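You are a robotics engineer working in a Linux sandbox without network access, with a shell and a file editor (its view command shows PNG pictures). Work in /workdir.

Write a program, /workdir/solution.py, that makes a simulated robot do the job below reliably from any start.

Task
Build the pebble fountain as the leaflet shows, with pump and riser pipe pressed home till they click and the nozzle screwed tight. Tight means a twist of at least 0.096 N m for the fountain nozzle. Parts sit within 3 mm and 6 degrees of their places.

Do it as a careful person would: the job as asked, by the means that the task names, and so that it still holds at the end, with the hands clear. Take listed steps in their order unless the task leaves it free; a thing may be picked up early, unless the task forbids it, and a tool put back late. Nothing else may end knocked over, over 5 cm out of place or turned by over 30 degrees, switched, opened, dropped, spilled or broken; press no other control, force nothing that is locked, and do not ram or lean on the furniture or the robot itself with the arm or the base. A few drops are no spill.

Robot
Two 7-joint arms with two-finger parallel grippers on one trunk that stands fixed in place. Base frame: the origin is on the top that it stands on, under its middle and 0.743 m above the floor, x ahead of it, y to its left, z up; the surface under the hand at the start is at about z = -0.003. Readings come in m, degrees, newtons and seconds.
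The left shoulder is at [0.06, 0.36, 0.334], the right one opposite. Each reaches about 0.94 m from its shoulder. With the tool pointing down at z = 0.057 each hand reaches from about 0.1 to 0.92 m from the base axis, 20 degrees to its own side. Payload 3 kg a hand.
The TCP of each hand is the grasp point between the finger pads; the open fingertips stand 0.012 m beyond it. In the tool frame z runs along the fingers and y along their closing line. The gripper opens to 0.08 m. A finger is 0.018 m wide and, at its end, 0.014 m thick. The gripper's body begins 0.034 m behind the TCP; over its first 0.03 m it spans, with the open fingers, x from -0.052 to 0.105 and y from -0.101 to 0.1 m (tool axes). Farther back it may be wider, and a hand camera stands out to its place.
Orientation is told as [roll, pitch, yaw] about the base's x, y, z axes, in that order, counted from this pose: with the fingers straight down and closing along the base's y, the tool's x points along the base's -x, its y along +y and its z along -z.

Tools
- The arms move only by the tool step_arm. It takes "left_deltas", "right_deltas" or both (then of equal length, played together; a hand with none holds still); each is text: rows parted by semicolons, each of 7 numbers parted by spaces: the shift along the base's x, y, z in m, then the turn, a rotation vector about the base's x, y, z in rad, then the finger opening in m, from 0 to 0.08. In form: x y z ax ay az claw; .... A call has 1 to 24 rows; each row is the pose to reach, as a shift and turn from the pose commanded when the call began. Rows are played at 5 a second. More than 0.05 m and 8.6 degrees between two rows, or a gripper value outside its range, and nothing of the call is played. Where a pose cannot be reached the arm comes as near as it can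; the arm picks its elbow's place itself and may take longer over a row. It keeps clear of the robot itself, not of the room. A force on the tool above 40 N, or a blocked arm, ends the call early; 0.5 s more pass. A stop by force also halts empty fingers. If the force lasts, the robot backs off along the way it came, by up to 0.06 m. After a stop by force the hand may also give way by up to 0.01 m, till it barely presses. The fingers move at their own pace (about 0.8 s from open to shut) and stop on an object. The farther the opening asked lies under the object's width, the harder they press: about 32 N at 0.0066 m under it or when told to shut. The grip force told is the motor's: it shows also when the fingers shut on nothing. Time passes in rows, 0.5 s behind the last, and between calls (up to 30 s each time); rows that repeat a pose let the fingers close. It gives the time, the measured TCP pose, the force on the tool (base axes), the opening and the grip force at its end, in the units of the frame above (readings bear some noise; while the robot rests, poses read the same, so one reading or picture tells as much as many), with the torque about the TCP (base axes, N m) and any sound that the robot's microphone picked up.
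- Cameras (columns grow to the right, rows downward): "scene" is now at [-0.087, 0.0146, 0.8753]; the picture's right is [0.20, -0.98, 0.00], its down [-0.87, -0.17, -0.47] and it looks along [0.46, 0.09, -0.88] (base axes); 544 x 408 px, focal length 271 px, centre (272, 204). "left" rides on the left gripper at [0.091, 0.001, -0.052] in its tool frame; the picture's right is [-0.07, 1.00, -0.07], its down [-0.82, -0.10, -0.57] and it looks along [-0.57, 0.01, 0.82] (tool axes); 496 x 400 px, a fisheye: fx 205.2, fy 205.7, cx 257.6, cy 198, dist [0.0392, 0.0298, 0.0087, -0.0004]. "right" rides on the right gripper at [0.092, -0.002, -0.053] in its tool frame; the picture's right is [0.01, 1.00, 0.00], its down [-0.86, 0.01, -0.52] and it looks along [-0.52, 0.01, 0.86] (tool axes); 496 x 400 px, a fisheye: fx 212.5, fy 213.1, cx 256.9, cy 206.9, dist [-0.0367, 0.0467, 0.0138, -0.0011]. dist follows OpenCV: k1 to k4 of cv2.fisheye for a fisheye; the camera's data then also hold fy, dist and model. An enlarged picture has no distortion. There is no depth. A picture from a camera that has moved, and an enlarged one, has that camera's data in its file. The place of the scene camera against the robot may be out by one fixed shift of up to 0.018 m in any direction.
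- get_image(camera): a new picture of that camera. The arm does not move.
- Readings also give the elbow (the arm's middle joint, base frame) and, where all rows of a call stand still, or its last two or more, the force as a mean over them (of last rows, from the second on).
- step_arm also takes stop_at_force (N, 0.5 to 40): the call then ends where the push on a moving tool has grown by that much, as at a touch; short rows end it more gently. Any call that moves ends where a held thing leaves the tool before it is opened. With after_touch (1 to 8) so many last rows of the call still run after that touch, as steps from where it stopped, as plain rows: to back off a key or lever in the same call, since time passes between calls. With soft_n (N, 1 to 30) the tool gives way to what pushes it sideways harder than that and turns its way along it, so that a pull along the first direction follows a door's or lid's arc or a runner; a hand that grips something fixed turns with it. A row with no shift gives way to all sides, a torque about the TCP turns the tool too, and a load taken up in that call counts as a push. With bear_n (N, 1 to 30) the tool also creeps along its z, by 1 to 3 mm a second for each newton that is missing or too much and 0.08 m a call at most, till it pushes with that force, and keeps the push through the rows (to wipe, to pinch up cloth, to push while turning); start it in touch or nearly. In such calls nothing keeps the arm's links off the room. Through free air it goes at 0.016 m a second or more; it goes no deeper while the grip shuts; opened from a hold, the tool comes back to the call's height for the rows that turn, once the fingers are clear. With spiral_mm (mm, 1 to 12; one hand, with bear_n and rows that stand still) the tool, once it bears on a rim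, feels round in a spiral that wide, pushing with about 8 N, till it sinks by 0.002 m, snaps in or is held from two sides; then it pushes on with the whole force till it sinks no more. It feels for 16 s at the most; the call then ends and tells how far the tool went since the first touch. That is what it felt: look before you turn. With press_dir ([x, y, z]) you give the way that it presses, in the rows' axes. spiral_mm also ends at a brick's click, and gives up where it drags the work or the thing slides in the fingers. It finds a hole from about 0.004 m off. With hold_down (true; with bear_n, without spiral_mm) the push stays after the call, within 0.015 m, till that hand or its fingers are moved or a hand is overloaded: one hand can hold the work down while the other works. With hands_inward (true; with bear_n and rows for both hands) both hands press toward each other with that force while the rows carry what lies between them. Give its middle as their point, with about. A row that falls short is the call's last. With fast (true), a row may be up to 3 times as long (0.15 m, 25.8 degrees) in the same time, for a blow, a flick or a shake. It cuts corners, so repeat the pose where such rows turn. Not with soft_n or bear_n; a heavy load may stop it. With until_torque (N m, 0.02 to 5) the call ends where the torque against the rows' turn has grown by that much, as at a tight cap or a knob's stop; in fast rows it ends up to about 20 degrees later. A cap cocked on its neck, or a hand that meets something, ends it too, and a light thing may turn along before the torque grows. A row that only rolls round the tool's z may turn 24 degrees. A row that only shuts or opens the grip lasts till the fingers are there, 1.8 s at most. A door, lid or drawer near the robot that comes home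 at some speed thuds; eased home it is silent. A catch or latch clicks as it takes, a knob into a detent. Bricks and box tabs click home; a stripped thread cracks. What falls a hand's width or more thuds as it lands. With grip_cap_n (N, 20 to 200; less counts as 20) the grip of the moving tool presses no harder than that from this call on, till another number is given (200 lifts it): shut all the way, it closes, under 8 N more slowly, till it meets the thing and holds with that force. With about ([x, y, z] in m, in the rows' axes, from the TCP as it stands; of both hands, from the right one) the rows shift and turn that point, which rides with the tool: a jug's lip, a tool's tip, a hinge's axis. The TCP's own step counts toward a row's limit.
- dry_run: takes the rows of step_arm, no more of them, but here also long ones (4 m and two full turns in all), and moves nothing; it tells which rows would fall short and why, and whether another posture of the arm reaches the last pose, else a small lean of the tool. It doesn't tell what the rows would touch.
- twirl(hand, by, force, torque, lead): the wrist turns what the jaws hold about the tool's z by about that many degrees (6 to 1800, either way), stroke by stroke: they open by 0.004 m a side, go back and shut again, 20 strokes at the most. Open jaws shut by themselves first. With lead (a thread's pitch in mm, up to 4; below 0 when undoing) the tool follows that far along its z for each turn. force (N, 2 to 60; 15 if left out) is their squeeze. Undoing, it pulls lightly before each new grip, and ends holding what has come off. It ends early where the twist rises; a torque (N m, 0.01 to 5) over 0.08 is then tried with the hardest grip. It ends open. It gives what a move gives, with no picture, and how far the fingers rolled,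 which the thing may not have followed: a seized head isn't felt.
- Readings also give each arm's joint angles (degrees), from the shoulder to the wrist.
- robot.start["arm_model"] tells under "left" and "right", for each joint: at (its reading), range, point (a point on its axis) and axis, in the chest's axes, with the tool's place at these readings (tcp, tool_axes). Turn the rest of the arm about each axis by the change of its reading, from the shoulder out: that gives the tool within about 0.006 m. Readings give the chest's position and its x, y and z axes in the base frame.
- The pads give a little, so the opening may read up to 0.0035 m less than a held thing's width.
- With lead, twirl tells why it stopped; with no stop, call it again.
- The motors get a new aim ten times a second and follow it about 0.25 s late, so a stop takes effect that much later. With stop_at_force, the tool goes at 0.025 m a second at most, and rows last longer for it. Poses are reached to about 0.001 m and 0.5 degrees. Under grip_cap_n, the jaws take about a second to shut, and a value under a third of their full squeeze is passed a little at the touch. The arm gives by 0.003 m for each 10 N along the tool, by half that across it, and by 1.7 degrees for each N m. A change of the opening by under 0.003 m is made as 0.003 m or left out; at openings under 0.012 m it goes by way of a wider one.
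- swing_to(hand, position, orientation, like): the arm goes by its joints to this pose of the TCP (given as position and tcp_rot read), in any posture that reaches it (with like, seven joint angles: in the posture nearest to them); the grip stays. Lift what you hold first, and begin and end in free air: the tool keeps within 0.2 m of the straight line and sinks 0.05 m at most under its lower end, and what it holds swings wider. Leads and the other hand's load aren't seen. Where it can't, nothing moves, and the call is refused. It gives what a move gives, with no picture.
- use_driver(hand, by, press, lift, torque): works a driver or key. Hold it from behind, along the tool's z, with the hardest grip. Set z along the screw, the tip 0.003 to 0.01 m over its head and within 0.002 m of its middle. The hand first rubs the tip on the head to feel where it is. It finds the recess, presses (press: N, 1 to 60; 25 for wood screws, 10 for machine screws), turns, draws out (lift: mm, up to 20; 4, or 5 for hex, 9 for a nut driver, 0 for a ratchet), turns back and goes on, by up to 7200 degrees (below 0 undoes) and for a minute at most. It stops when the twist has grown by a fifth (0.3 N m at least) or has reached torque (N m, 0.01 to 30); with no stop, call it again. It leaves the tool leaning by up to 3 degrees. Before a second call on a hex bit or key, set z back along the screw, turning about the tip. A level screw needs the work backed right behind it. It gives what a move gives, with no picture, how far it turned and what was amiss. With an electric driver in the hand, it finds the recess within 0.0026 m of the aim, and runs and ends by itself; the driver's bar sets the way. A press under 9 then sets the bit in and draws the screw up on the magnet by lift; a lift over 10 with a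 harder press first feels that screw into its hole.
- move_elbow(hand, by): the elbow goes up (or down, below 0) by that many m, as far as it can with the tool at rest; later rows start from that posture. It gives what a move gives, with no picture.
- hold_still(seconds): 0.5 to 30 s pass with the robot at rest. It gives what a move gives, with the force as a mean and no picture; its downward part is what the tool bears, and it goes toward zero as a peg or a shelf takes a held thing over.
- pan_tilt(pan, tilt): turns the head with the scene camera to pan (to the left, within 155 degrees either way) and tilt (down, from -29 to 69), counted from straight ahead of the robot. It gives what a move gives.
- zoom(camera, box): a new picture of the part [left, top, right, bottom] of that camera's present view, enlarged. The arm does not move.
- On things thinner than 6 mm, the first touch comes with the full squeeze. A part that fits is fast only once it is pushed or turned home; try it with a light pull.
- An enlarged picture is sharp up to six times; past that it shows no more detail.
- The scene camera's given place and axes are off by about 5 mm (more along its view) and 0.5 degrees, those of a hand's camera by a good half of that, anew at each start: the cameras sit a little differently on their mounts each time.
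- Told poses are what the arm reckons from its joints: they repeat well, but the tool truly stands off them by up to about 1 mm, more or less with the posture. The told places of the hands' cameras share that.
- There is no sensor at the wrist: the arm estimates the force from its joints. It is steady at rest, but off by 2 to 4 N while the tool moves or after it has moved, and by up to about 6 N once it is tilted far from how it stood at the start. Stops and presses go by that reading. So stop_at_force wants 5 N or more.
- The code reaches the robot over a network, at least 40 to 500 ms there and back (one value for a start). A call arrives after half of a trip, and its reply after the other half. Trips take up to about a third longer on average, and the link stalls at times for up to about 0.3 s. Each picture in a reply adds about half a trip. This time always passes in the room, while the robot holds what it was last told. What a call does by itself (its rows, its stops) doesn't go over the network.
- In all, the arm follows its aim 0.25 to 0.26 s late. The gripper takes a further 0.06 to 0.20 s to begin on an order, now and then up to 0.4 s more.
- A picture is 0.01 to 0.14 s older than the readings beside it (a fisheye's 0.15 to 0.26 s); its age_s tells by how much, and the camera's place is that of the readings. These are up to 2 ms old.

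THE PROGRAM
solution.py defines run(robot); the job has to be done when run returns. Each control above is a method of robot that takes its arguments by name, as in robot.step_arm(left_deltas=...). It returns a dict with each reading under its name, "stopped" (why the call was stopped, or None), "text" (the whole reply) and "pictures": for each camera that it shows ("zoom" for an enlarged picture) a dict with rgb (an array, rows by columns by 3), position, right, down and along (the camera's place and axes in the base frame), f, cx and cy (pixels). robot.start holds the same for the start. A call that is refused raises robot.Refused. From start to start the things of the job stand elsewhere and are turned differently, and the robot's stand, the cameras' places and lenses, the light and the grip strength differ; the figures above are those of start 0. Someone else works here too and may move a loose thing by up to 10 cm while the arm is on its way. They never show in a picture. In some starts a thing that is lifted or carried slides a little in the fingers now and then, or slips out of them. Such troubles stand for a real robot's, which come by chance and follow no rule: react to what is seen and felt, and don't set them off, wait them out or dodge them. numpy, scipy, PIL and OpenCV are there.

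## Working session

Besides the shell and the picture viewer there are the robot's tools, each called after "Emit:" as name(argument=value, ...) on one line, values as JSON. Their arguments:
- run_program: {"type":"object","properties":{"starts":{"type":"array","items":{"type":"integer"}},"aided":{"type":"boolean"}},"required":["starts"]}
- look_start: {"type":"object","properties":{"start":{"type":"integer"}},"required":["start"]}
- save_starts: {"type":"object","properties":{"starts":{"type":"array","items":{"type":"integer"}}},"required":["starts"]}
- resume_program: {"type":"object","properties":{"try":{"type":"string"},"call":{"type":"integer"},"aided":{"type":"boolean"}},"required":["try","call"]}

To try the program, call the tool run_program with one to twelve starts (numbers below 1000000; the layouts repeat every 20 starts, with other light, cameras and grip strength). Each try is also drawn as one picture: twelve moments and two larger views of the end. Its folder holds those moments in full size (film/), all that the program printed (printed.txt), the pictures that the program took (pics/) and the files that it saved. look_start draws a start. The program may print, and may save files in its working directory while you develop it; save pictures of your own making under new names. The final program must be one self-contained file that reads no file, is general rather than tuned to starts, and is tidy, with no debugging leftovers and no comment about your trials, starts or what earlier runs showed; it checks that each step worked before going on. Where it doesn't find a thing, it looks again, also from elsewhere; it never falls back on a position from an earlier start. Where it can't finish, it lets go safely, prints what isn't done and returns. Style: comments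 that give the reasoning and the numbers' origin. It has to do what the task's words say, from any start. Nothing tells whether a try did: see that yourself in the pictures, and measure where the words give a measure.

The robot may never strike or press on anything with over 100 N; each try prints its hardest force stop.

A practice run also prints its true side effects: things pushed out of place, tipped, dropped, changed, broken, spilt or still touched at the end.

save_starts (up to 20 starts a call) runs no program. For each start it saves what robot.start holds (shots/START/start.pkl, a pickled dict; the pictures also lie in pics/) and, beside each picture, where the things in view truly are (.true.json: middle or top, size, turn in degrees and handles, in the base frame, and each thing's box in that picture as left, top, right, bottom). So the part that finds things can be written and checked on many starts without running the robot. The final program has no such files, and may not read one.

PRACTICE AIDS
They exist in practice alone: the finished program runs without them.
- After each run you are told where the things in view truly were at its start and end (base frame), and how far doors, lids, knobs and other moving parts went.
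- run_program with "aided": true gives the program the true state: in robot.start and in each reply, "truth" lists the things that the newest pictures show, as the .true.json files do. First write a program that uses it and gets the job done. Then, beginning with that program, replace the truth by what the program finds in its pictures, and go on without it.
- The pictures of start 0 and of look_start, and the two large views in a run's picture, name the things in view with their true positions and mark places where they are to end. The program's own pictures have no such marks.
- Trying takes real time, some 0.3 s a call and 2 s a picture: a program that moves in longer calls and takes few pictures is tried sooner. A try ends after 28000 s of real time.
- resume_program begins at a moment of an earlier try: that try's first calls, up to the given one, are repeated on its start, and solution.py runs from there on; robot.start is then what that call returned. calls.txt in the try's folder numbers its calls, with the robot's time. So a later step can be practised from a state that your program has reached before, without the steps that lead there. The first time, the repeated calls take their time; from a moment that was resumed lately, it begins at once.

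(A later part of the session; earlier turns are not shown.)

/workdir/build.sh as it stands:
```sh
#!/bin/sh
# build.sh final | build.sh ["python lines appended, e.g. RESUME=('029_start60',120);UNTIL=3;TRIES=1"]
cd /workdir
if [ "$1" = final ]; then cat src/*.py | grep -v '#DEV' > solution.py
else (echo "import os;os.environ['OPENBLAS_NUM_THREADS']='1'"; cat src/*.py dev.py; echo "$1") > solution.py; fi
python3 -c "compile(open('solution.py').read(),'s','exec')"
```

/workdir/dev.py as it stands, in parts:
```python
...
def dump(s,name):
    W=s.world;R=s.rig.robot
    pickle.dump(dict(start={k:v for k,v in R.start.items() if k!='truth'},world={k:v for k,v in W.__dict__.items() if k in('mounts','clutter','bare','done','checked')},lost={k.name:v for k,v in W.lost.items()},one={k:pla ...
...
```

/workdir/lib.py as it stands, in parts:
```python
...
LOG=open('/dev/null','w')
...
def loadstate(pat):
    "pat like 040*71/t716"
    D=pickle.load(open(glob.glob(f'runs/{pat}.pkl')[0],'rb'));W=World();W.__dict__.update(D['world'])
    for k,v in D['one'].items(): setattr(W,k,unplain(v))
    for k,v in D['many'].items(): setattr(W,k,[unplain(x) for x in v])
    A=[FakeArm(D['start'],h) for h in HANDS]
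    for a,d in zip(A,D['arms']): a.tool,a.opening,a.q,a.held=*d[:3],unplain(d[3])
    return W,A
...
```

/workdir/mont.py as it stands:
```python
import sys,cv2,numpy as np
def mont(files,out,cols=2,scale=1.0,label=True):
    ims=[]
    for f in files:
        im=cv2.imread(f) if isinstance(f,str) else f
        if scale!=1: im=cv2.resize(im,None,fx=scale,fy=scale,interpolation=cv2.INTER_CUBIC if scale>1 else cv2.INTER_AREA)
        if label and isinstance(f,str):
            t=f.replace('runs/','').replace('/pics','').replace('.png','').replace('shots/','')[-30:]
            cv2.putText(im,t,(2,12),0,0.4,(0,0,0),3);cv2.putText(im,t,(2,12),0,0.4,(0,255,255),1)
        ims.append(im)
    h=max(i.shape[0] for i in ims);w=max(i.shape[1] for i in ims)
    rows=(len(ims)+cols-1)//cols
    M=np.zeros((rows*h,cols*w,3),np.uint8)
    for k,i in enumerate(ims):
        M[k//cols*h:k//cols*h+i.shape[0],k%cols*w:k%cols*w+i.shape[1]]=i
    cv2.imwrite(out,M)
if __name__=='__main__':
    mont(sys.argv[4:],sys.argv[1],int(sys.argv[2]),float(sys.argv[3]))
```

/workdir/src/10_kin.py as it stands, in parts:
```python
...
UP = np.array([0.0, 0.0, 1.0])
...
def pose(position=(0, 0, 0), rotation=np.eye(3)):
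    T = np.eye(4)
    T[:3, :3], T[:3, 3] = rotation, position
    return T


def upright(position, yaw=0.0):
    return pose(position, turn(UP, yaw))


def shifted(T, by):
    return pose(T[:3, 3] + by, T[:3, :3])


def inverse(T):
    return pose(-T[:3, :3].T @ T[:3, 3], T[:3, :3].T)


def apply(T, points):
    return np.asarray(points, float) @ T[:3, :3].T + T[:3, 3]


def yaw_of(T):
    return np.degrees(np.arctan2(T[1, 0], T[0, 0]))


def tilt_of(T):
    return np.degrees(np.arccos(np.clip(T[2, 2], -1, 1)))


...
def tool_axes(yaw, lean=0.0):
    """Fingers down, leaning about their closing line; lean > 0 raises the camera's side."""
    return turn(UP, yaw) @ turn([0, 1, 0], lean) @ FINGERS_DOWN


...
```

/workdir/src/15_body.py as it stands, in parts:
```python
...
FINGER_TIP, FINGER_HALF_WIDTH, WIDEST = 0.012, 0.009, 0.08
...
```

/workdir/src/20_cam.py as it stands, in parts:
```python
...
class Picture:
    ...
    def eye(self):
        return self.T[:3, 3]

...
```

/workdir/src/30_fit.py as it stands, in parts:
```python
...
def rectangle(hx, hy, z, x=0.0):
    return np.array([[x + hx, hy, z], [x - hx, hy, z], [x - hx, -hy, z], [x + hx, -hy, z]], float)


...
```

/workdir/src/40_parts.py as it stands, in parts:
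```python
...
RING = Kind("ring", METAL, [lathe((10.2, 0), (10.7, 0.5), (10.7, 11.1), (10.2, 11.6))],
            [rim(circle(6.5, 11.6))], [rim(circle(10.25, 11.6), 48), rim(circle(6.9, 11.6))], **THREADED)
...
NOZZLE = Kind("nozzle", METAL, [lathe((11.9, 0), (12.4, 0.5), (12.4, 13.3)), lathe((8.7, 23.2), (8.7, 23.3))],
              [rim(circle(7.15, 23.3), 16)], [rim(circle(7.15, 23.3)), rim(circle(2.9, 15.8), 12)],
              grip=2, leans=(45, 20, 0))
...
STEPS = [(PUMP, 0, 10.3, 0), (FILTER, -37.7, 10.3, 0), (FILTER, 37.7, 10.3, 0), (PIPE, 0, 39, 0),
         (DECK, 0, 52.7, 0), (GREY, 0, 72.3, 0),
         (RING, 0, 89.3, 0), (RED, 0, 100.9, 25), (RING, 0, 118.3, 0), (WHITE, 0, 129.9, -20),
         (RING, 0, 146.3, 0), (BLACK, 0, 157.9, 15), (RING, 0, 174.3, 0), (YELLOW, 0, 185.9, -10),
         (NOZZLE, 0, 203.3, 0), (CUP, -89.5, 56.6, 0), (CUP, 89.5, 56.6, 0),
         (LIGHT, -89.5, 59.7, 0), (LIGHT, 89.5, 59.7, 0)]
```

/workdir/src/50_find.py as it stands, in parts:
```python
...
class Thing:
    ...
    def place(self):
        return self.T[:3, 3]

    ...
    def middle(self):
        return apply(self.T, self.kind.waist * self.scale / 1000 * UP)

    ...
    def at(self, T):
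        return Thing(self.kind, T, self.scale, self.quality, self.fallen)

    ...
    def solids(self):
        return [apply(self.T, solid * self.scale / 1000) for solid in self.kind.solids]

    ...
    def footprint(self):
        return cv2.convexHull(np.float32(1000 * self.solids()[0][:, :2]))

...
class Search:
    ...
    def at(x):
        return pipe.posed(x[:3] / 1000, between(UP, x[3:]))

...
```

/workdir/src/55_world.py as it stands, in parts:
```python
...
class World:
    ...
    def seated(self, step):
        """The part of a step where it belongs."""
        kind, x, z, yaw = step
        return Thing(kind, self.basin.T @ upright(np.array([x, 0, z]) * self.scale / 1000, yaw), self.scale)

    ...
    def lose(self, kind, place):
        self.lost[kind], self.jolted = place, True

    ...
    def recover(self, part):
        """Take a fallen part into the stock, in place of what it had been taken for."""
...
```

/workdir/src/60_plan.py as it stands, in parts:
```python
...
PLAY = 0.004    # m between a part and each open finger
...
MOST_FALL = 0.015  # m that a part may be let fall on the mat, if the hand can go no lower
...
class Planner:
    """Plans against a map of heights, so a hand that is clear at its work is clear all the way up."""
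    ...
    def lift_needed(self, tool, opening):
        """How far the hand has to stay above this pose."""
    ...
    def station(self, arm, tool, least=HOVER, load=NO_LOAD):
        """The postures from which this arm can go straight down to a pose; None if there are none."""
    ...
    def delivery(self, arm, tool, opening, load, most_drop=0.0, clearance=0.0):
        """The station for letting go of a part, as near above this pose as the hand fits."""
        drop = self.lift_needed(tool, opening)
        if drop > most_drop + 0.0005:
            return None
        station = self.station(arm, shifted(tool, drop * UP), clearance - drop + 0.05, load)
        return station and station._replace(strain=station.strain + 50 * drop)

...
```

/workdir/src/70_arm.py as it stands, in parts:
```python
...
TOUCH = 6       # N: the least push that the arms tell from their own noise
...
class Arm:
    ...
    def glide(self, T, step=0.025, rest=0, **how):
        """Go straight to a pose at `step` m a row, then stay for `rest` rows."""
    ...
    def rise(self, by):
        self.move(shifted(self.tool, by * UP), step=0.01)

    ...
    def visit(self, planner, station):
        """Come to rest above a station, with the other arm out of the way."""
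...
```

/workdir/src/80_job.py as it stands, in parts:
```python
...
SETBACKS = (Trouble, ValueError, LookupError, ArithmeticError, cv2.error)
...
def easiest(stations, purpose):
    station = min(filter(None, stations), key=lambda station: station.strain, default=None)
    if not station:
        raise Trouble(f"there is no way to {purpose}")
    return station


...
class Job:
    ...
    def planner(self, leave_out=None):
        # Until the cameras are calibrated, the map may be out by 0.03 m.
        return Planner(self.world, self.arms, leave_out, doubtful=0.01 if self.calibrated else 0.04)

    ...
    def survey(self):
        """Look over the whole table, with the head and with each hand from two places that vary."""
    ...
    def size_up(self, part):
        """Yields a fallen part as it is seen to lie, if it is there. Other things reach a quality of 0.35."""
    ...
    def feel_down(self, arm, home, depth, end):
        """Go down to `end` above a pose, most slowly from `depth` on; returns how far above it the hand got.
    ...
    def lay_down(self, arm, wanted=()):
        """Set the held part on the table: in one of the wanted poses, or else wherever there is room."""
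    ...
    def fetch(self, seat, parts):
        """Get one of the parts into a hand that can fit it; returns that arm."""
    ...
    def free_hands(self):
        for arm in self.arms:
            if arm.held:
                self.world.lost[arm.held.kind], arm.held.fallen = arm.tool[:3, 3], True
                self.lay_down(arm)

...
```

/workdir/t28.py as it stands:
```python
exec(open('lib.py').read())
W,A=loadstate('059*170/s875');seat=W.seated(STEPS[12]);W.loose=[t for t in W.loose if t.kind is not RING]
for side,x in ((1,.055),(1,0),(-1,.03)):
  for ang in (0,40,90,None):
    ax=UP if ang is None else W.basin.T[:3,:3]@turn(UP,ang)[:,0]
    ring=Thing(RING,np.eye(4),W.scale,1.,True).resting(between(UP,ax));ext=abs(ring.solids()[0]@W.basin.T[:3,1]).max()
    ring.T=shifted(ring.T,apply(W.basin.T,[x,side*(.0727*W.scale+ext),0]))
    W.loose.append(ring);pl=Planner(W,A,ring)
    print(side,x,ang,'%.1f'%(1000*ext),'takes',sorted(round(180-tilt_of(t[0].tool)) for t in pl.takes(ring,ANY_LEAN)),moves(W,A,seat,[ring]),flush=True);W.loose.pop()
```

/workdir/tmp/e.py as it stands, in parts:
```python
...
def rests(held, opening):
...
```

```bash
cd /workdir && ls runs/077_start208/s*.pkl runs/077_start207/s*.pkl | tr '\n' ' '; cat > t29.py <<'EOF'
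exec(open('lib.py').read())
for f in sorted(glob.glob('runs/077_start20[78]/s*.pkl')):
    W,A=loadstate(f[5:-4])
    for p in [t for t in W.loose if t.fallen]:
        pl=Planner(W,A,p)
        y=apply(inverse(W.basin.T),p.middle)[1];n=np.sign(y)*W.basin.T[:3,1];c=(np.concatenate(p.solids())-p.middle)@n
        spot=np.r_[p.middle[:2],W.table+.004]+(c.max()+.012)*n;by=-(abs(y)+c.min()-.0727*W.scale+.012-.001)*n
        for lean in (45,60):
            for yaw in (yaw_of(W.basin.T)+90,yaw_of(W.basin.T)-90):
                tool=pose(spot,tool_axes(yaw,lean))
                if tool[:3,2]@n>0: continue
                tip=apply(tool,rectangle(FINGER_HALF_WIDTH,0,FINGER_TIP))-spot;tool=shifted(tool,-(tip@n).min()*n-tip[:,2].min()*UP)
                print(f[14:],p.kind.name,p.middle,lean,1000*by,[round(1000*pl.lift_needed(shifted(tool,x*by),0)) for x in(0,.5,1)],[bool(pl.station(a,tool)) for a in A])
EOF
./py t29.py; ./py t28.py | cut -c1-200
```

```text
runs/077_start207/s180.pkl runs/077_start207/s305.pkl runs/077_start207/s400.pkl runs/077_start207/s565.pkl runs/077_start207/s691.pkl runs/077_start207/s82.pkl runs/077_start208/s180.pkl runs/077_start208/s287.pkl runs/077_start208/s493.pkl runs/077_start208/s616.pkl runs/077_start208/s84.pkl 207/s180.pkl ring [0.27 0.16 0.  ] 45 [28.64  0.89  0.  ] [16, 12, 2] [False, True]
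207/s180.pkl ring [0.27 0.16 0.  ] 60 [28.64  0.89  0.  ] [27, 28, 24] [False, True]
207/s305.pkl nozzle [0.26 0.15 0.01] 45 [42.93  1.33  0.  ] [6, 16, 6] [False, True]
207/s305.pkl nozzle [0.26 0.15 0.01] 60 [42.93  1.33  0.  ] [17, 27, 28] [False, False]
207/s400.pkl nozzle [0.6  0.21 0.01] 45 [-158.12   -4.91   -0.  ] [0, 0, 15] [False, False]
207/s400.pkl nozzle [0.6  0.21 0.01] 60 [-158.12   -4.91   -0.  ] [8952, 10, 27] [False, False]
207/s565.pkl ring [0.27 0.14 0.  ] 45 [27.09  0.84  0.  ] [16, 12, 2] [False, True]
207/s565.pkl ring [0.27 0.14 0.  ] 60 [27.09  0.84  0.  ] [27, 28, 24] [False, False]
207/s691.pkl nozzle [0.27 0.11 0.  ] 45 [32.36  1.01  0.  ] [6, 6, 2] [True, True]
207/s691.pkl nozzle [0.27 0.11 0.  ] 60 [32.36  1.01  0.  ] [17, 18, 18] [True, False]
208/s180.pkl ring [ 0.33  0.19 -0.  ] 45 [24.07 -6.71  0.  ] [0, 0, 0] [False, False]
208/s180.pkl ring [ 0.33  0.19 -0.  ] 60 [24.07 -6.71  0.  ] [10, 10, 10] [False, False]
208/s287.pkl nozzle [0.53 0.2  0.01] 45 [-12.22   3.41  -0.  ] [0, 0, 0] [True, False]
208/s287.pkl nozzle [0.53 0.2  0.01] 60 [-12.22   3.41  -0.  ] [10, 10, 10] [False, False]
208/s493.pkl ring [ 0.32  0.16 -0.  ] 45 [20.37 -5.68  0.  ] [6, 6, 2] [False, False]
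208/s493.pkl ring [ 0.32  0.16 -0.  ] 60 [20.37 -5.68  0.  ] [18, 18, 18] [True, True]
208/s616.pkl nozzle [0.28 0.07 0.01] 45 [ 44.13 -12.31   0.  ] [26, 18, 32] [True, True]
208/s616.pkl nozzle [0.28 0.07 0.01] 60 [ 44.13 -12.31   0.  ] [28, 40, 50] [False, False]
1 0.055 0 10.3 takes [20, 20, 30, 30, 30, 30] right right lean 30 cost 27 0s
1 0.055 40 11.2 takes [20, 20, 30, 30, 30, 30] right left lean 30 cost 32 0s
1 0.055 90 5.6 takes [20, 20, 30, 30, 30, 30] right right lean 30 cost 18 0s
1 0.055 None 10.3 takes [20, 20, 30, 30, 30, 30] stage right lean 30 cost 19 7s
1 0 0 10.3 takes [20, 20, 30, 30] right right lean 30 cost 27 0s
1 0 40 11.2 takes [20, 20, 30, 30, 45, 45] right left lean 45 cost 27 1s
1 0 90 5.6 takes [20, 20, 30, 30, 45, 45] right left lean 45 cost 17 0s
1 0 None 10.3 takes [20, 20, 30, 30, 45, 45] fit left lean 45 cost 10 1s
-1 0.03 0 10.3 takes [20, 20, 30, 30, 30] right right lean 30 cost 33 0s
-1 0.03 40 11.2 takes [20, 20, 30, 30, 30] right right lean 30 cost 33 3s
-1 0.03 90 5.6 takes [20, 20, 30, 30, 30] right right lean 30 cost 33 0s
-1 0.03 None 10.3 takes [20, 20, 30, 30, 30] stage right lean 30 cost 19 6s
```

```bash
cd /workdir && cat > wall.py <<'EOF'
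UNTIL=0;ROUNDS=4
def push_plan(W,arms,pl,p):
    y=apply(inverse(W.basin.T),p.middle)[1];n=np.sign(y)*W.basin.T[:3,1];c=(np.concatenate(p.solids())-p.middle)@n
    spot=np.r_[p.middle[:2],W.table+.003]+(c.max()+.008)*n;by=-(abs(y)+c.min()-.0727*W.scale+.008)*n;c=[]
    for lean in (25,30,35,45):
        for yaw in (yaw_of(W.basin.T)+90,yaw_of(W.basin.T)-90):
            tool=pose(spot,tool_axes(yaw,lean))
            if tool[:3,2]@n>0: continue
            tip=apply(tool,rectangle(FINGER_HALF_WIDTH,0,FINGER_TIP))-spot;tool=shifted(tool,-(tip@n).min()*n-tip[:,2].min()*UP)
            if max(pl.lift_needed(shifted(tool,x*by),0) for x in(0,.5,1))<.002: c+=[pl.station(a,tool) for a in arms]
    return any(c) and (easiest(c,'push'),by,n)
def scatter(s):
    W=s.world;rng=np.random.default_rng(int(1e7*abs(W.basin.place[0])));res=[]
    seat=lambda k:W.seated(next(x for x in STEPS[W.done:] if x[0] is k))
    for r in range(ROUNDS):
        k=(RING,RING,NOZZLE)[r%3]
        try:
            arm=s.fetch(seat(k),[t for t in W.loose if t.kind is k]);op=arm.width+2*PLAY
            rs=list(rests(arm.held,op));rest=max(rs,key=lambda t:tilt_of(t.T)) if r else rs[0]
            wanted=[upright(apply(W.basin.T,[rng.uniform(-.09,.09),rng.choice([1,-1])*.104,0]),rng.uniform(0,360))@x.T for x in (rest,rs[0]) for _ in range(250)]
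            pl=s.planner();wanted=[T for T in wanted if min(np.linalg.norm(t.place-T[:3,3])-t.kind.radius/1000 for t in W.loose)>.04]
            wanted=list(islice((T for T in wanted if (lambda st:st and st.strain<8)(pl.delivery(arm,T@inverse(arm.held.T),op,arm.load,MOST_FALL)) and push_plan(W,s.arms,pl,rest.at(T))),1))
            s.lay_down(arm,wanted);p=W.loose[-1];p.fallen=True;W.lose(k,p.middle)
            p=[W.recover(x) for x in s.size_up(p)][0];pl=s.planner(p)
            st,by,n=push_plan(W,s.arms,pl,p) or easiest([],'push');arm=st.arm;arm.opening=0;arm.visit(pl,st);s.feel_down(arm,st.tool,.006,0)
            arm.glide(shifted(arm.tool,by),.001,stop_at_force=TOUCH);arm.glide(shifted(arm.tool,.01*n));arm.rise(.05);W.lose(k,p.middle+by)
        except SETBACKS as e: print('!! pre',k.name,e if isinstance(e,Trouble) else 'CRASH '+traceback.format_exc()[-600:],file=LOG)
        stale=True;ok=False;how=''
        for tries in range(4):
            try:
                if stale: s.free_hands();dump(s,'u');s.survey();stale=False
                dump(s,'s');parts=[t for t in W.loose if t.kind is k and t.fallen]
                if parts and not how: how='%.0fmm,t%.0f'%(-cv2.pointPolygonTest(W.basin.footprint(),tuple(1000*parts[0].middle[:2]),True),tilt_of(parts[0].T))
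                print('== step wall',W.done,k.name,how,'call',s.rig.robot.n,file=LOG)
                s.lay_down(s.fetch(seat(k),parts));p=W.loose[-1];p.fallen=False;W.lost.pop(k,None);ok=True;break
            except SETBACKS as e: print('!!',e if isinstance(e,Trouble) else 'CRASH '+traceback.format_exc()[-600:],file=LOG);stale=True
        if not ok: W.lost.pop(k,None)
        res.append('%s(%s):%s/%d'%(k.name[:6],how,ok,tries));print('  in RESULT',res[-1],file=LOG)
    print(*res)
EOF
cat > t29.py <<'EOF'
exec(open('lib.py').read());exec(open('wall.py').read())
for f in ['077_start207/s82','077_start208/s84']+[sorted(glob.glob('runs/076_start%d/s*.pkl'%s),key=lambda f:int(f[19:-4]))[i][5:-4] for s in (207,208,210,213) for i in (0,-1)]:
    W,A=loadstate(f);pl=Planner(W,A);r=Thing(RING,np.eye(4),W.scale,1.,True)
    print(f,W.done,[[int(bool(push_plan(W,A,pl,r.at(upright(apply(W.basin.T,[x,side*.104,0])))))) for x in np.linspace(-.09,.09,5)] for side in (1,-1)])
EOF
./py t29.py; grep -n "^THREADED" src/40_parts.py
```

```text
077_start207/s82 0 [[0, 0, 0, 1, 0], [1, 1, 1, 0, 0]]
077_start208/s84 0 [[0, 0, 0, 0, 0], [0, 1, 0, 0, 0]]
076_start207/s82 0 [[0, 0, 0, 1, 0], [1, 1, 1, 0, 0]]
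076_start207/s1230 12 [[1, 1, 1, 1, 1], [1, 1, 1, 0, 0]]
076_start208/s86 0 [[0, 0, 0, 0, 0], [0, 1, 0, 0, 0]]
076_start208/s1200 12 [[1, 1, 0, 0, 0], [0, 1, 1, 1, 1]]
076_start210/s82 0 [[0, 0, 0, 0, 1], [0, 0, 0, 1, 0]]
076_start210/s1029 12 [[1, 1, 1, 1, 1], [0, 1, 1, 1, 0]]
076_start213/s82 0 [[1, 1, 0, 1, 0], [1, 0, 0, 0, 0]]
076_start213/s1113 12 [[1, 1, 1, 1, 0], [1, 1, 1, 1, 1]]
50:THREADED = dict(leans=(45, 20, 0), drop=52)
```

```bash
cd /workdir && sed -i 's/^UNTIL=0;/UNTIL=12;/' wall.py && ./build.sh "$(cat wall.py)" && echo built
```

```text
built
```

Emit:
run_program(starts=[207,210,213])

```text
start 207: the program ran to its end; ended at 2477 s after 1455 calls; force stops 0; side effects: none; picture: runs/078_start207/film.png
truly, at the start (base frame, m): fountain basin middle [0.375, 0.102, 0.027], turned -88.0 degrees; filter cartridge middle [0.526, 0.213, 0.012], turned 159.0 degrees; filter cartridge middle [0.506, 0.118, 0.012], turned 140.0 degrees; fountain deck middle [0.347, 0.456, 0.005], turned -88.0 degrees; candle cup middle [0.405, -0.194, 0.002], turned -96.0 degrees; tea light middle [0.257, 0.036, 0.003], turned -87.0 degrees; candle cup middle [0.39, -0.315, 0.002], turned 94.0 degrees; tea light middle [0.299, -0.344, 0.003], turned 63.0 degrees; grey pebble middle [0.099, -0.174, 0.004], turned 128.0 degrees; spacer ring middle [0.579, 0.112, 0.001], turned -95.0 degrees; red pebble middle [0.26, -0.136, 0.004], turned -143.0 degrees; spacer ring middle [0.521, 0.028, 0.001], turned -33.0 degrees; white pebble middle [0.22, -0.254, 0.004], turned 45.0 degrees; spacer ring middle [0.499, 0.534, 0.001], turned -146.0 degrees; black pebble middle [0.107, -0.072, 0.004], turned 51.0 degrees; spacer ring middle [0.471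, 0.493, 0.011], turned -158.0 degrees
truly, at the end (base frame, m): fountain basin middle [0.375, 0.102, 0.027], turned -88.0 degrees; fountain deck middle [0.375, 0.101, 0.059], turned -88.0 degrees; candle cup middle [0.405, -0.194, 0.002], turned -96.0 degrees; tea light middle [0.257, 0.036, 0.003], turned -87.0 degrees; candle cup middle [0.39, -0.315, 0.002], turned 94.0 degrees; tea light middle [0.299, -0.344, 0.003], turned 63.0 degrees; grey pebble middle [0.376, 0.101, 0.078], turned -88.0 degrees; red pebble middle [0.376, 0.1, 0.108], turned -63.0 degrees; white pebble middle [0.374, 0.102, 0.137], turned -108.0 degrees; spacer ring middle [0.561, 0.147, 0.001], turned -54.0 degrees; black pebble middle [0.375, 0.103, 0.166], turned -72.0 degrees; yellow pebble middle [0.508, -0.096, 0.003], turned 56.0 degrees; fountain nozzle middle [0.281, -0.161, 0.007], turned -152.0 degrees; fountain parts board middle [0.505, 0.382, 0.005], turned -92.0 degrees; fountain leaflet middle [0.665, -0.201, 0.138], turned -98.0 degrees; centre column middle [0.611, 0.57, 0.064], turned 81.0 degrees
the pump slipped out of the fingers
ring(11mm,t0):True/1 ring(10mm,t0):True/0 nozzle(36mm,t90):True/0 ring(11mm,t0):True/1
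steps 12 calls 1455 real 2105 cpu 346 MB 437

start 210: the program ran to its end; ended at 1992 s after 1200 calls; force stops 0; side effects: none; picture: runs/078_start210/film.png
truly, at the start (base frame, m): fountain basin middle [0.336, 0.132, 0.03], turned -81.0 degrees; filter cartridge middle [0.123, 0.173, 0.016], turned 19.0 degrees; filter cartridge middle [0.16, 0.128, 0.016], turned -107.0 degrees; fountain deck middle [0.225, 0.415, 0.009], turned 100.0 degrees; candle cup middle [0.215, 0.013, 0.006], turned 102.0 degrees; tea light middle [0.367, -0.055, 0.007], turned -116.0 degrees; candle cup middle [0.202, -0.366, 0.006], turned -124.0 degrees; tea light middle [0.42, -0.127, 0.007], turned -107.0 degrees; grey pebble middle [0.279, -0.126, 0.008], turned -67.0 degrees; spacer ring middle [0.522, 0.305, 0.005], turned -61.0 degrees; red pebble middle [0.521, -0.16, 0.008], turned 25.0 degrees; spacer ring middle [0.538, 0.466, 0.005], turned -64.0 degrees; white pebble middle [0.502, 0.106, 0.008], turned 152.0 degrees; spacer ring middle [0.526, 0.248, 0.005], turned -88.0 degrees; black pebble middle [0.369, -0.221, 0.008], turned 16.0 degrees; spacer ring middle [0.47, 0.268, 0.005], turned 87.0 degrees
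truly, at the end (base frame, m): fountain basin middle [0.335, 0.133, 0.03], turned -81.0 degrees; fountain deck middle [0.336, 0.134, 0.06], turned 99.0 degrees; candle cup middle [0.215, 0.013, 0.006], turned 102.0 degrees; tea light middle [0.367, -0.055, 0.007], turned -116.0 degrees; candle cup middle [0.202, -0.366, 0.006], turned -124.0 degrees; tea light middle [0.42, -0.127, 0.007], turned -107.0 degrees; grey pebble middle [0.336, 0.132, 0.077], turned -82.0 degrees; red pebble middle [0.337, 0.132, 0.105], turned -56.0 degrees; white pebble middle [0.335, 0.133, 0.133], turned -102.0 degrees; spacer ring middle [0.53, 0.169, 0.005], turned 144.0 degrees; black pebble middle [0.334, 0.133, 0.16], turned -66.0 degrees; spacer ring middle [0.335, 0.133, 0.146], turned 6.0 degrees; yellow pebble middle [0.463, -0.039, 0.007], turned 39.0 degrees; riser pipe middle [0.335, 0.133, 0.121], turned 30.0 degrees; fountain nozzle middle [0.249, -0.12, 0.011], turned 148.0 degrees; fountain parts board middle [0.362, 0.44, 0.009], turned -85.0 degrees
ring(29mm,t0):True/0 ring(15mm,t0):True/0 nozzle(40mm,t91):True/0 ring(15mm,t0):True/0
steps 12 calls 1200 real 1637 cpu 208 MB 422

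start 213: the program ran to its end; ended at 2760 s after 1671 calls; force stops 0; side effects: none; picture: runs/078_start213/film.png
truly, at the start (base frame, m): fountain basin middle [0.337, 0.098, 0.027], turned -79.0 degrees; filter cartridge middle [0.14, 0.057, 0.012], turned -32.0 degrees; filter cartridge middle [0.223, 0.096, 0.012], turned 128.0 degrees; fountain deck middle [0.222, 0.373, 0.005], turned -85.0 degrees; candle cup middle [0.431, -0.154, 0.001], turned -94.0 degrees; tea light middle [0.486, 0.02, 0.003], turned 30.0 degrees; candle cup middle [0.455, -0.094, 0.001], turned -103.0 degrees; tea light middle [0.501, -0.279, 0.003], turned 105.0 degrees; grey pebble middle [0.169, -0.198, 0.004], turned 103.0 degrees; spacer ring middle [0.04, 0.227, 0.001], turned 7.0 degrees; red pebble middle [0.317, -0.095, 0.004], turned 8.0 degrees; spacer ring middle [0.462, 0.136, 0.001], turned 6.0 degrees; white pebble middle [0.386, -0.295, 0.003], turned 103.0 degrees; spacer ring middle [0.556, 0.337, 0.001], turned -141.0 degrees; black pebble middle [0.278, -0.191, 0.003], turned -105.0 degrees; spacer ring middle [0.636, 0.277, 0.001], turned 1.0 degrees
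truly, at the end (base frame, m): fountain basin middle [0.337, 0.098, 0.027], turned -79.0 degrees; fountain deck middle [0.336, 0.098, 0.059], turned 101.0 degrees; candle cup middle [0.431, -0.154, 0.001], turned -94.0 degrees; tea light middle [0.486, 0.02, 0.003], turned 30.0 degrees; candle cup middle [0.455, -0.094, 0.001], turned -103.0 degrees; tea light middle [0.501, -0.279, 0.003], turned 105.0 degrees; grey pebble middle [0.337, 0.097, 0.077], turned -79.0 degrees; spacer ring middle [0.236, 0.165, 0.001], turned -19.0 degrees; red pebble middle [0.337, 0.096, 0.107], turned -54.0 degrees; white pebble middle [0.336, 0.097, 0.137], turned -98.0 degrees; black pebble middle [0.335, 0.098, 0.165], turned -64.0 degrees; yellow pebble middle [0.333, -0.334, 0.003], turned 148.0 degrees; riser pipe middle [0.337, 0.098, 0.124], turned 42.0 degrees; fountain nozzle middle [0.51, 0.19, 0.007], turned -68.0 degrees; fountain parts board middle [0.421, 0.411, 0.005], turned -73.0 degrees; centre column middle [0.467, 0.621, 0.068], turned 92.0 degrees
the fingers did not close on the ring
ring(11mm,t0):True/0 ring(12mm,t0):False/3 nozzle(16mm,t105):True/0 ring(11mm,t0):False/3
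steps 12 calls 1671 real 2318 cpu 431 MB 455
```

```bash
cd /workdir && cp final_v3.py solution.py; for s in 207 210 213; do echo == $s; awk '/== step wall/{f=1} f' runs/078_start$s/log.txt | grep -E '^!!|Error|in plan|== step wall|RESULT|jaws<take' | cut -c1-130; done
```

```text
== 207
== step wall 12 ring 11mm,t0 call 809
  in plan 11.5 fit right lean 20 [ 0.29  0.19 -0.  ] [0.37 0.1  0.17] 1s
!! the ring is not where it seemed to be
== step wall 12 ring 11mm,t0 call 873
  in plan 11.4 fit right lean 20 [ 0.29  0.19 -0.  ] [0.37 0.1  0.17] 0s
886 1527 jaws<take<take<fetch<scatter r [279.9 184.6  12. ] F [-0.3, -2.1, 1.2] w 0.0207 29.9  
  in RESULT ring(11mm,t0):True/1
910 1567 jaws<take<take<fetch<scatter r [ 275.4 -136.7   12. ] F [-0.7, -2.8, -1.8] w 0.0207 29.8  
== step wall 12 ring 10mm,t0 call 1009
  in plan 17.9 stage left lean 30 [ 0.46  0.13 -0.  ] [ 0.19 -0.08 -0.  ] 4s
1019 1754 jaws<take<take<fetch<scatter l [466.7 126.2  12.1] F [0.4, 2.5, -0.1] w 0.0207 30.0  
  in plan 2.7 fit left lean 45 [ 0.19 -0.08 -0.  ] [0.37 0.1  0.17] 1s
1059 1818 jaws<take<take<fetch<scatter l [193.5 -86.7  12. ] F [0.5, 1.8, 1.5] w 0.021 30.1  
  in RESULT ring(10mm,t0):True/0
1083 1860 jaws<take<take<fetch<scatter l [613.9 216.2  12.7] F [0.5, 3.4, 2.0] w 0.0249 30.4  
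!! pre nozzle there is no way to push
== step wall 12 nozzle 36mm,t90 call 1166
  in plan 14.5 right left lean 30 [0.48 0.02 0.01] None 0s
1176 2012 jaws<take<take<fetch<scatter l [490.4  17.2  14.1] F [0.7, 1.3, 0.1] w 0.0249 30.3  
  in plan 3.4 fit left lean 45 [ 0.31 -0.15 -0.  ] [0.37 0.1  0.2 ] 2s
1214 2076 jaws<take<take<fetch<scatter l [ 309.1 -154.3   12.3] F [0.6, 1.7, 2.3] w 0.0249 29.8  
  in RESULT nozzle(36mm,t90):True/0
1237 2112 jaws<take<take<fetch<scatter l [192.4 -83.   12. ] F [-1.3, 1.4, 1.9] w 0.021 30.0  
== step wall 12 ring 11mm,t0 call 1349
  in plan 19.0 stage left lean 20 [ 0.46  0.07 -0.  ] [ 0.56  0.15 -0.  ] 4s
1360 2321 jaws<take<take<fetch<scatter l [468.9  69.3  11. ] F [-1.3, 2.3, 0.3] w 0.021 29.9  
!! the ring slipped out of the fingers
== step wall 12 ring 11mm,t0 call 1431
  in plan 10.9 fit left lean 20 [ 0.46  0.02 -0.  ] [0.37 0.1  0.17] 1s
1441 2454 jaws<take<take<fetch<scatter l [471.   22.9  11.1] F [0.1, 1.3, 1.7] w 0.0207 29.9  
  in RESULT ring(11mm,t0):True/1
== 210
== step wall 12 ring 29mm,t0 call 665
  in plan 5.3 fit right lean 45 [ 0.24  0.08 -0.  ] [0.34 0.13 0.17] 1s
679 1129 jaws<take<take<fetch<scatter r [240.8  80.2  15.5] F [-2.9, 0.4, 1.4] w 0.0196 31.8  
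  in RESULT ring(29mm,t0):True/0
704 1171 jaws<take<take<fetch<scatter r [ 253.1 -118.6   15.6] F [-1.1, -1.2, 0.7] w 0.0196 32.3  
== step wall 12 ring 15mm,t0 call 822
  in plan 19.1 stage right lean 30 [ 0.26  0.08 -0.  ] [ 0.5  -0.24 -0.  ] 7s
833 1390 jaws<take<take<fetch<scatter r [254.5  81.4  15.1] F [-3.5, 0.2, 0.4] w 0.0196 31.7  
  in plan 3.1 fit right lean 45 [ 0.5  -0.24 -0.  ] [0.34 0.13 0.17] 2s
871 1452 jaws<take<take<fetch<scatter r [ 502.2 -235.9   15.8] F [0.3, 1.3, -1.0] w 0.0196 31.9  
  in RESULT ring(15mm,t0):True/0
895 1493 jaws<take<take<fetch<scatter l [463.1 200.6  16.6] F [-3.3, -1.5, 1.5] w 0.0235 31.7  
!! pre nozzle there is no way to push
== step wall 12 nozzle 40mm,t91 call 976
  in plan 14.7 right right lean 10 [0.45 0.07 0.01] None 1s
989 1646 jaws<take<take<fetch<scatter r [457.7  67.   15.1] F [-1.3, 0.8, 1.4] w 0.0235 31.7  
  in plan 14.7 right left lean 10 [ 0.5  -0.22  0.01] None 2s
1029 1715 jaws<take<take<fetch<scatter l [ 500.2 -213.3   15.7] F [0.2, 0.0, -0.8] w 0.0235 32.6  
  in plan 3.3 fit left lean 45 [ 0.27 -0.12 -0.  ] [0.34 0.13 0.2 ] 2s
1068 1774 jaws<take<take<fetch<scatter l [ 275.1 -121.9   16. ] F [-2.5, -0.2, 1.2] w 0.0235 32.3  
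  in RESULT nozzle(40mm,t91):True/0
1089 1808 jaws<take<take<fetch<scatter l [ 325.4 -219.6   16.2] F [-3.1, -1.0, 0.9] w 0.0196 32.3  
== step wall 12 ring 15mm,t0 call 1178
  in plan 9.0 fit left lean 45 [ 0.42  0.18 -0.  ] [0.34 0.13 0.17] 1s
1188 1971 jaws<take<take<fetch<scatter l [419.2 178.   15.6] F [-2.3, -0.7, 1.4] w 0.0196 31.8  
  in RESULT ring(15mm,t0):True/0
== 213
== step wall 12 ring 11mm,t0 call 795
  in plan 11.3 fit right lean 45 [ 0.24  0.13 -0.  ] [0.34 0.1  0.17] 0s
809 1390 jaws<take<take<fetch<scatter r [234.9 132.4  12.2] F [-2.6, -1.4, 2.0] w 0.0207 34.4  
  in RESULT ring(11mm,t0):True/0
834 1434 jaws<take<take<fetch<scatter r [ 293.3 -150.2   11.3] F [1.3, -0.9, -0.8] w 0.0206 33.9  
== step wall 12 ring 12mm,t0 call 931
  in plan 11.6 fit right lean 20 [ 0.24  0.17 -0.  ] [0.34 0.1  0.17] 1s
!! the ring is not where it seemed to be
== step wall 12 ring 12mm,t0 call 994
  in plan 11.6 fit right lean 20 [ 0.24  0.17 -0.  ] [0.34 0.1  0.17] 1s
!! the ring is not where it seemed to be
== step wall 12 ring 12mm,t0 call 1057
  in plan 11.6 fit right lean 20 [ 0.24  0.17 -0.  ] [0.34 0.1  0.17] 1s
!! the ring is not where it seemed to be
== step wall 12 ring 12mm,t0 call 1138
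  in plan 11.6 fit right lean 20 [ 0.24  0.17 -0.  ] [0.34 0.1  0.17] 1s
!! the ring is not where it seemed to be
  in RESULT ring(12mm,t0):False/3
1161 1958 jaws<take<take<fetch<scatter l [534.2 176.1  12.3] F [-0.6, 1.5, -0.7] w 0.0251 34.2  
== step wall 12 nozzle 16mm,t105 call 1307
  in plan 27.5 right right lean 30 [0.26 0.02 0.01] None 0s
1319 2204 jaws<take<take<fetch<scatter r [257.4  25.1  15.5] F [-2.3, -1.3, 3.0] w 0.0304 34.2  
  in plan 14.7 right left lean 10 [ 0.28 -0.16  0.01] None 3s
1360 2272 jaws<take<take<fetch<scatter l [ 285.6 -158.    12.4] F [0.2, 2.2, 0.6] w 0.025 34.0  
  in plan 3.1 fit left lean 45 [ 0.52  0.2  -0.  ] [0.34 0.1  0.2 ] 1s
1393 2329 jaws<take<take<fetch<scatter l [520.4 205.8  12.6] F [1.4, 3.7, -1.4] w 0.0251 33.9  
  in RESULT nozzle(16mm,t105):True/0
  in plan none ring
!! pre ring no ring is to be seen
== step wall 12 ring 11mm,t0 call 1457
  in plan 11.6 fit right lean 20 [ 0.24  0.17 -0.  ] [0.34 0.1  0.17] 1s
!! the ring is not where it seemed to be
== step wall 12 ring 11mm,t0 call 1536
  in plan 11.6 fit right lean 20 [ 0.24  0.17 -0.  ] [0.34 0.1  0.17] 1s
!! the ring is not where it seemed to be
== step wall 12 ring 11mm,t0 call 1599
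  in plan 11.6 fit right lean 20 [ 0.24  0.17 -0.  ] [0.34 0.1  0.17] 1s
!! the ring is not where it seemed to be
== step wall 12 ring 11mm,t0 call 1662
  in plan 11.6 fit right lean 20 [ 0.24  0.17 -0.  ] [0.34 0.1  0.17] 1s
!! the ring is not where it seemed to be
  in RESULT ring(11mm,t0):False/3
```

```bash
cd /workdir && cat > t30.py <<'EOF'
import glob,cv2,numpy as np
ims=[]
for s in (207,213):
    fs=sorted(glob.glob(f'runs/078_start{s}/f12_*examine_0.jpg')+glob.glob(f'runs/078_start{s}/f12_*take_0.jpg'))[:12]
    ims+=[cv2.imread(f) for f in fs]
cv2.imwrite('tmp/w.png',np.vstack([np.hstack(ims[i:i+6]) for i in range(0,24,6)]))
EOF
python3 t30.py; grep "fit 12.*examine" runs/078_start213/log.txt | head -12 | cut -c1-120; grep "fit 12.*\(examine\|take\)" runs/078_start207/log.txt | head -8 | cut -c1-120; grep -n "class Fit" -A62 src/30_fit.py; grep -n "def picture" -A14 src/70_arm.py | head -20;  grep -n "def view_from" -A8 src/70_arm.py
```

```text
  fit 12_084_examine ring sup 0.97/0.78 mv [-0.4  0.2  0.1] at [ 41.  227.7  -4.6] 0.0 sc 1.025
  fit 12_086_examine ring sup 0.89/0.82 mv [ 0.7 -0.3 -1.4] at [ 469.7 -390.7   -6.1] 41.6 sc 1.026
  fit 12_090_examine ring sup 0.97/0.91 mv [-0.2  0.2 -1.1] at [242.2 134.   -5.8] -2.2 sc 1.025
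  fit 12_092_examine ring sup 0.86/0.81 mv [-0.3 -0.5 -0.8] at [ 290.1 -150.4   -5.5] 150.0 sc 1.023
  fit 12_096_examine ring sup 0.74/0.39 mv [ 1.7  2.4 -0. ] at [238.2 166.7  -4.7] -176.0 sc 1.025
  fit 12_098_examine ring sup 0.75/0.32 mv [ 1.7 -1.2 -0. ] at [238.8 166.6  -4.7] -178.6 sc 1.025
  fit 12_100_examine ring sup 0.77/0.47 mv [ 1.3  1.3 -0. ] at [238.5 166.6  -4.7] -178.3 sc 1.025
  fit 12_103_examine ring sup 0.65/0.29 mv [ 1.6  4.  -0.1] at [238.7 166.9  -4.8] -0.2 sc 1.025
  fit 12_104_examine ring sup 0.91/0.66 mv [ 0.4 -0.4 -0.4] at [532.6 174.   -5.1] -0.0 sc 1.025
  fit 12_111_examine ring sup 0.66/0.45 mv [-0.8  0.1  0.8 -1.3] at [264.3  20.5  11.8] 55.6 sc 1.025
  fit 12_114_examine ring sup 0.81/0.64 mv [ 1.3 -0.4  0.8  1.3] at [ 278.3 -157.6    8.8] -89.4 sc 1.025
  fit 12_119_examine ring sup 0.70/0.44 mv [ 1.3 -0.4 -0. ] at [238.4 166.3  -4.8] 176.1 sc 1.025
  fit 12_084_examine ring sup 0.96/0.79 mv [ 0.3 -0.1 -0.5] at [498.8 534.1  -5.2] -0.0 sc 1.025
  fit 12_085_take ring sup 0.98/0.73 mv [ 0.   0.  -0.1 -0. ] at [498.6 533.8  -4.8] 0.0 sc 1.025
  fit 12_088_examine ring sup 0.35/0.35 mv [ 3.6 -4.2 -0. ] at [287.  185.5  -4.8] -9.2 sc 1.025
  fit 12_090_examine ring sup 0.40/0.40 mv [ 3.7  3.8 -0. ] at [287.2 185.2  -4.8] 176.5 sc 1.025
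  fit 12_091_take ring sup 0.01/0.01 mv [-0.1  0.2 -0.2 -0. ] at [289.6 183.3  -4.9] 176.5 sc 1.025
  fit 12_092_examine ring sup 0.73/0.46 mv [ 0.5 -0.   0.6] at [ 272.1 -136.9   -4.2] 60.0 sc 1.025
  fit 12_093_take ring sup 0.99/0.87 mv [ 0.4  0.3 -0.7 -0.2] at [ 272.5 -136.5   -5.4] 60.0 sc 1.023
  fit 12_096_examine ring sup 0.92/0.88 mv [-1.  -0.5  0.1] at [459.1 126.1  -4.6] 177.6 sc 1.025
137:class Fit:
138-    """A shape laid onto the edges in some pictures, by robust least squares.
139-
140-    `reach` (mm) is how far from the first guess edges are sought; it narrows round by round.
141-    `support` is the share of the shape's visible edges that the pictures then bear out.
142-    """
143-
144-    def __init__(self, shape, pictures, T, scale, sigma, reach=3.0):
145-        self.shape, self.pictures = shape, pictures
146-        images = [picture.smooth() for picture in pictures]
147-        mounts = [picture.mount for picture in pictures]
148-        x = np.zeros(len(sigma))
149-        reaches = np.r_[reach, np.geomspace(reach, 0.3, 2 + int(2.5 * np.log(reach / 0.3))), 0.3]
150-        for k, reach in enumerate(np.r_[reaches, 0.3]):
151-            self.T, self.scale = nudged(T, x), scale * (1 + x[6] / 100)
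152-            for picture, mount in zip(pictures, mounts):
153-                picture.remount(nudged(mount, x[7:]))
154-            parts = [self.equations(*pair, reach) for pair in zip(pictures, images)]
155-            J, miss, contrast = (np.concatenate(column) for column in zip(*parts))
156-            if k == len(reaches):
157-                break
158-            step = np.zeros(len(x))
159-            for spread in (4.0, 2.0, 1.0, 1.0):
160-                weight = (contrast / (contrast + 0.05)) ** 2 / (spread + (miss - J @ step) ** 2)
161-                normal = J.T @ (weight[:, None] * J) + np.diag(sigma ** -2.0)
162-                step = np.linalg.solve(normal, J.T @ (weight * miss) - x / sigma**2)
163-            x += step
164-        self.moved, self.count = x, len(miss)
165-        self.seen = len(miss) / sum(len(model_edges(shape, self.T, 1, picture)[0]) for picture in pictures)
166-        self.support = np.sum((contrast > 0.03) & (abs(miss) < 2.5)) / max(len(miss), 20)
167-        self.closeness = np.sum((contrast > 0.03) / (1 + miss**2)) / max(len(miss), 20)
168-
169-    def equations(self, picture, image, reach):
170-        """For each edge point: how the unknowns move it, how far off it lies, and its contrast."""
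171-        points, directions = model_edges(self.shape, self.T, self.scale, picture)
172-        pixels, normals = edge_pixels(picture, points, directions)
173-        seen = picture.shows(points)
174-        if not seen.any():
175-            return np.zeros((0, 13)), np.zeros(0), np.zeros(0)
176-        points, pixels, normals = points[seen], pixels[seen], normals[seen]
177-        reach = max(1.5, reach * pixels_per_mm(picture, points.mean(0)))
178-        miss, contrast = seek_edges(picture, image, pixels, normals, reach)
179-        moved = picture.project(points[:, None] + 1e-4 * np.eye(3)) - pixels[:, None]
180-        slope = 10 * np.sum(moved * normals[:, None], 2)  # px for each mm of shift
181-        arm, ray = (1000 * (points - T[:3, 3]) for T in (self.T, picture.carrier))
182-        axes = picture.carrier[:3, :3]
183-        J = np.c_[slope, np.radians(np.cross(arm, slope)), np.sum(arm * slope, 1) / 100,
184-                  -slope @ axes, -np.radians(np.cross(ray, slope)) @ axes]
185-        return J / (0.3 * reach), miss / (0.3 * reach), contrast
63:    def picture(self, around=None, screens=()):
64-        """A new picture, enlarged to the points `around` if there are any."""
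65-        box = None if around is None else self.view_from(self.tool).frame(around)
66-        return self.rig.picture(self.hand, box, self.tool @ SIGHT, screens)
67-
68-    def do(self, control, **arguments):
69-        stopped = self.rig.do(control, **arguments)
70-        if self.held and (self.width < EMPTY or "left the tool" in str(stopped)):
71-            kind, self.held = self.held.kind, None
72-            self.rig.world.lose(kind, self.tool[:3, 3])
73-            raise Trouble(f"the {kind.name} slipped out of the fingers")
74-        return stopped
75-
76-    def play(self, poses, **how):
77-        """Go through some poses, one a row; tells whether the hand got to the last."""
--
206:    def picture(self, camera, box=None, carrier=None, screens=()):
207-        if box is None:
208-            data = self.robot.get_image(camera=camera)["pictures"][camera]
209-        else:
56:    def view_from(self, tool):
57-        """What the hand's camera would have in view from a pose."""
58-        view = copy(self.lens)
59-        view.carrier, view.screens = tool @ SIGHT, self.hand_boxes(tool)
60-        view.remount(self.rig.world.mounts[self.hand])
61-        return view
62-
63-    def picture(self, around=None, screens=()):
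64-        """A new picture, enlarged to the points `around` if there are any."""
```

View /workdir/tmp/w.png

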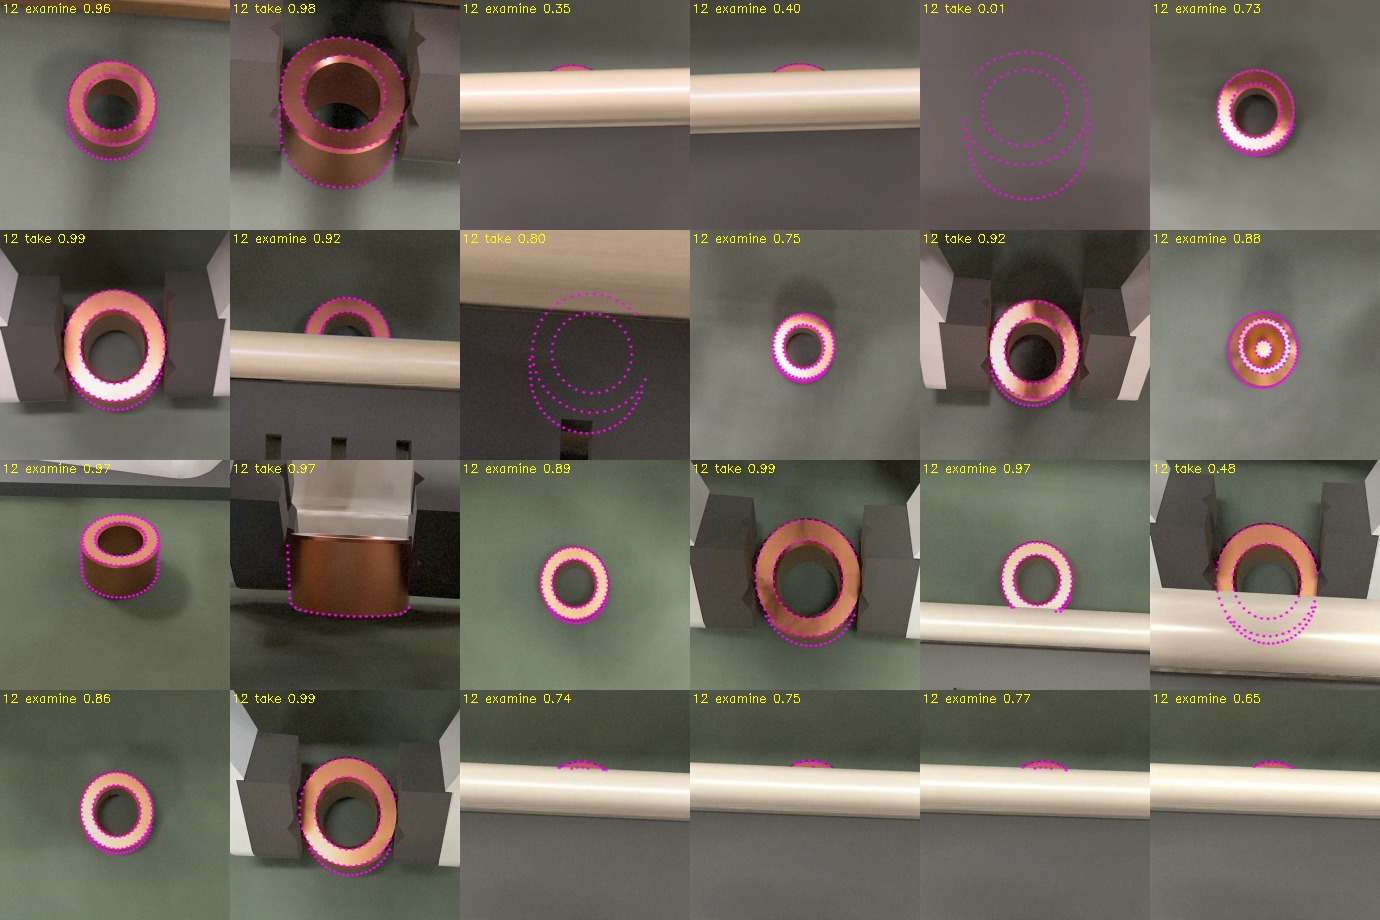

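```bash
cd /workdir && grep -n "def match_near" -A28 src/*.py | cut -d- -f3- ; grep -n "def core" -A6 src/40_parts.py; grep -n "def shows" -A16 src/20_cam.py
```

```text
src/50_find.py:137:def match_near(shape, thing, picture, far, turned=0):
    """The best pose for a shape within `far` mm and `turned` degrees of where a thing is thought to be."""
    places, step, yaws = thing.place + level_shifts(far, 21), far / 10, np.arange(-turned, turned + 1, 2)
    size = pixels_per_mm(picture, model_edges(shape, thing.T, thing.scale, picture)[0].mean(0))
    image = edge_image(picture, np.zeros(picture.rgb.shape[:2]), 0.4 * step * size)
    return best_match(shape, thing.scale, places, yaws, step, picture, image, thing.T[:3, :3])[1]


class Search:
    """Looks for parts that stand at height z in one picture; `bare` marks the empty ground in it."""

    def __init__(self, picture, bare, z, within=None):
        self.picture, self.bare, self.z = picture, bare, z
        coarse = map_cells(5 * COARSE, z)
        if within is None:
            within = coarse[picture.holds(picture.project(coarse), 0)]
        low, high = within.min(0) - 0.05, within.max(0) + 0.05
        self.cells = np.stack(np.meshgrid(*(np.arange(low[k], high[k], FINE) for k in (0, 1)), [z],
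                                          indexing="ij"), -1)[:, :, 0]
        # Ground that shows through a part's hole (13 mm) does not count as ground.
        ground = cv2.medianBlur(np.uint8(picture.marked(self.cells, bare)), 3)
        self.ground = cv2.morphologyEx(ground, cv2.MORPH_OPEN, disc(0.007 / FINE))
        self.tints = picture.sample(picture.project(self.cells), picture.tints)
        self.inland = 1000 * FINE * cv2.distanceTransform(1 - self.ground, cv2.DIST_L2, 5).clip(0, 999)

    def patches(self, kind, step):
        """Groups of places where an island in the ground is about as wide as the part."""
        body = kind.solids[0]
        half_width, height = np.ptp(body[:, :2], axis=0).min() / 2, body[:, 2].max()
53:    def shows(self, points, screens=None):
54-        """Which points lie in the picture with no screen between them and the lens."""
55-        seen = self.holds(self.project(points))
56-        if len(points) and self.screens:
57-            boxes, middle = np.array(screens or self.screens), points.mean(0)
58-            aside = np.cross(boxes[:, :3, 3] - self.eye, unit(middle - self.eye))
59-            room = np.linalg.norm(aside, axis=1) - np.linalg.norm(boxes[:, :3, :3], axis=(1, 2))
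60-            housing = 0.02 / np.linalg.norm(points - self.eye, axis=1)
61-            for into in np.linalg.inv(boxes[room < np.linalg.norm(points - middle, axis=1).max()]):
62-                rays = into[:3, :3] @ (points - self.eye).T + 1e-12
63-                closest, half = -apply(into, self.eye)[:, None] / rays, 1 / abs(rays)
64-                enter, leave = (closest - half).max(0), (closest + half).min(0)
65-                seen &= (enter < housing) | (enter > np.minimum(leave, 1))
66-        return seen
67-
68-    def frame(self, points):
69-        """The box for an enlarged picture of some points."""
```

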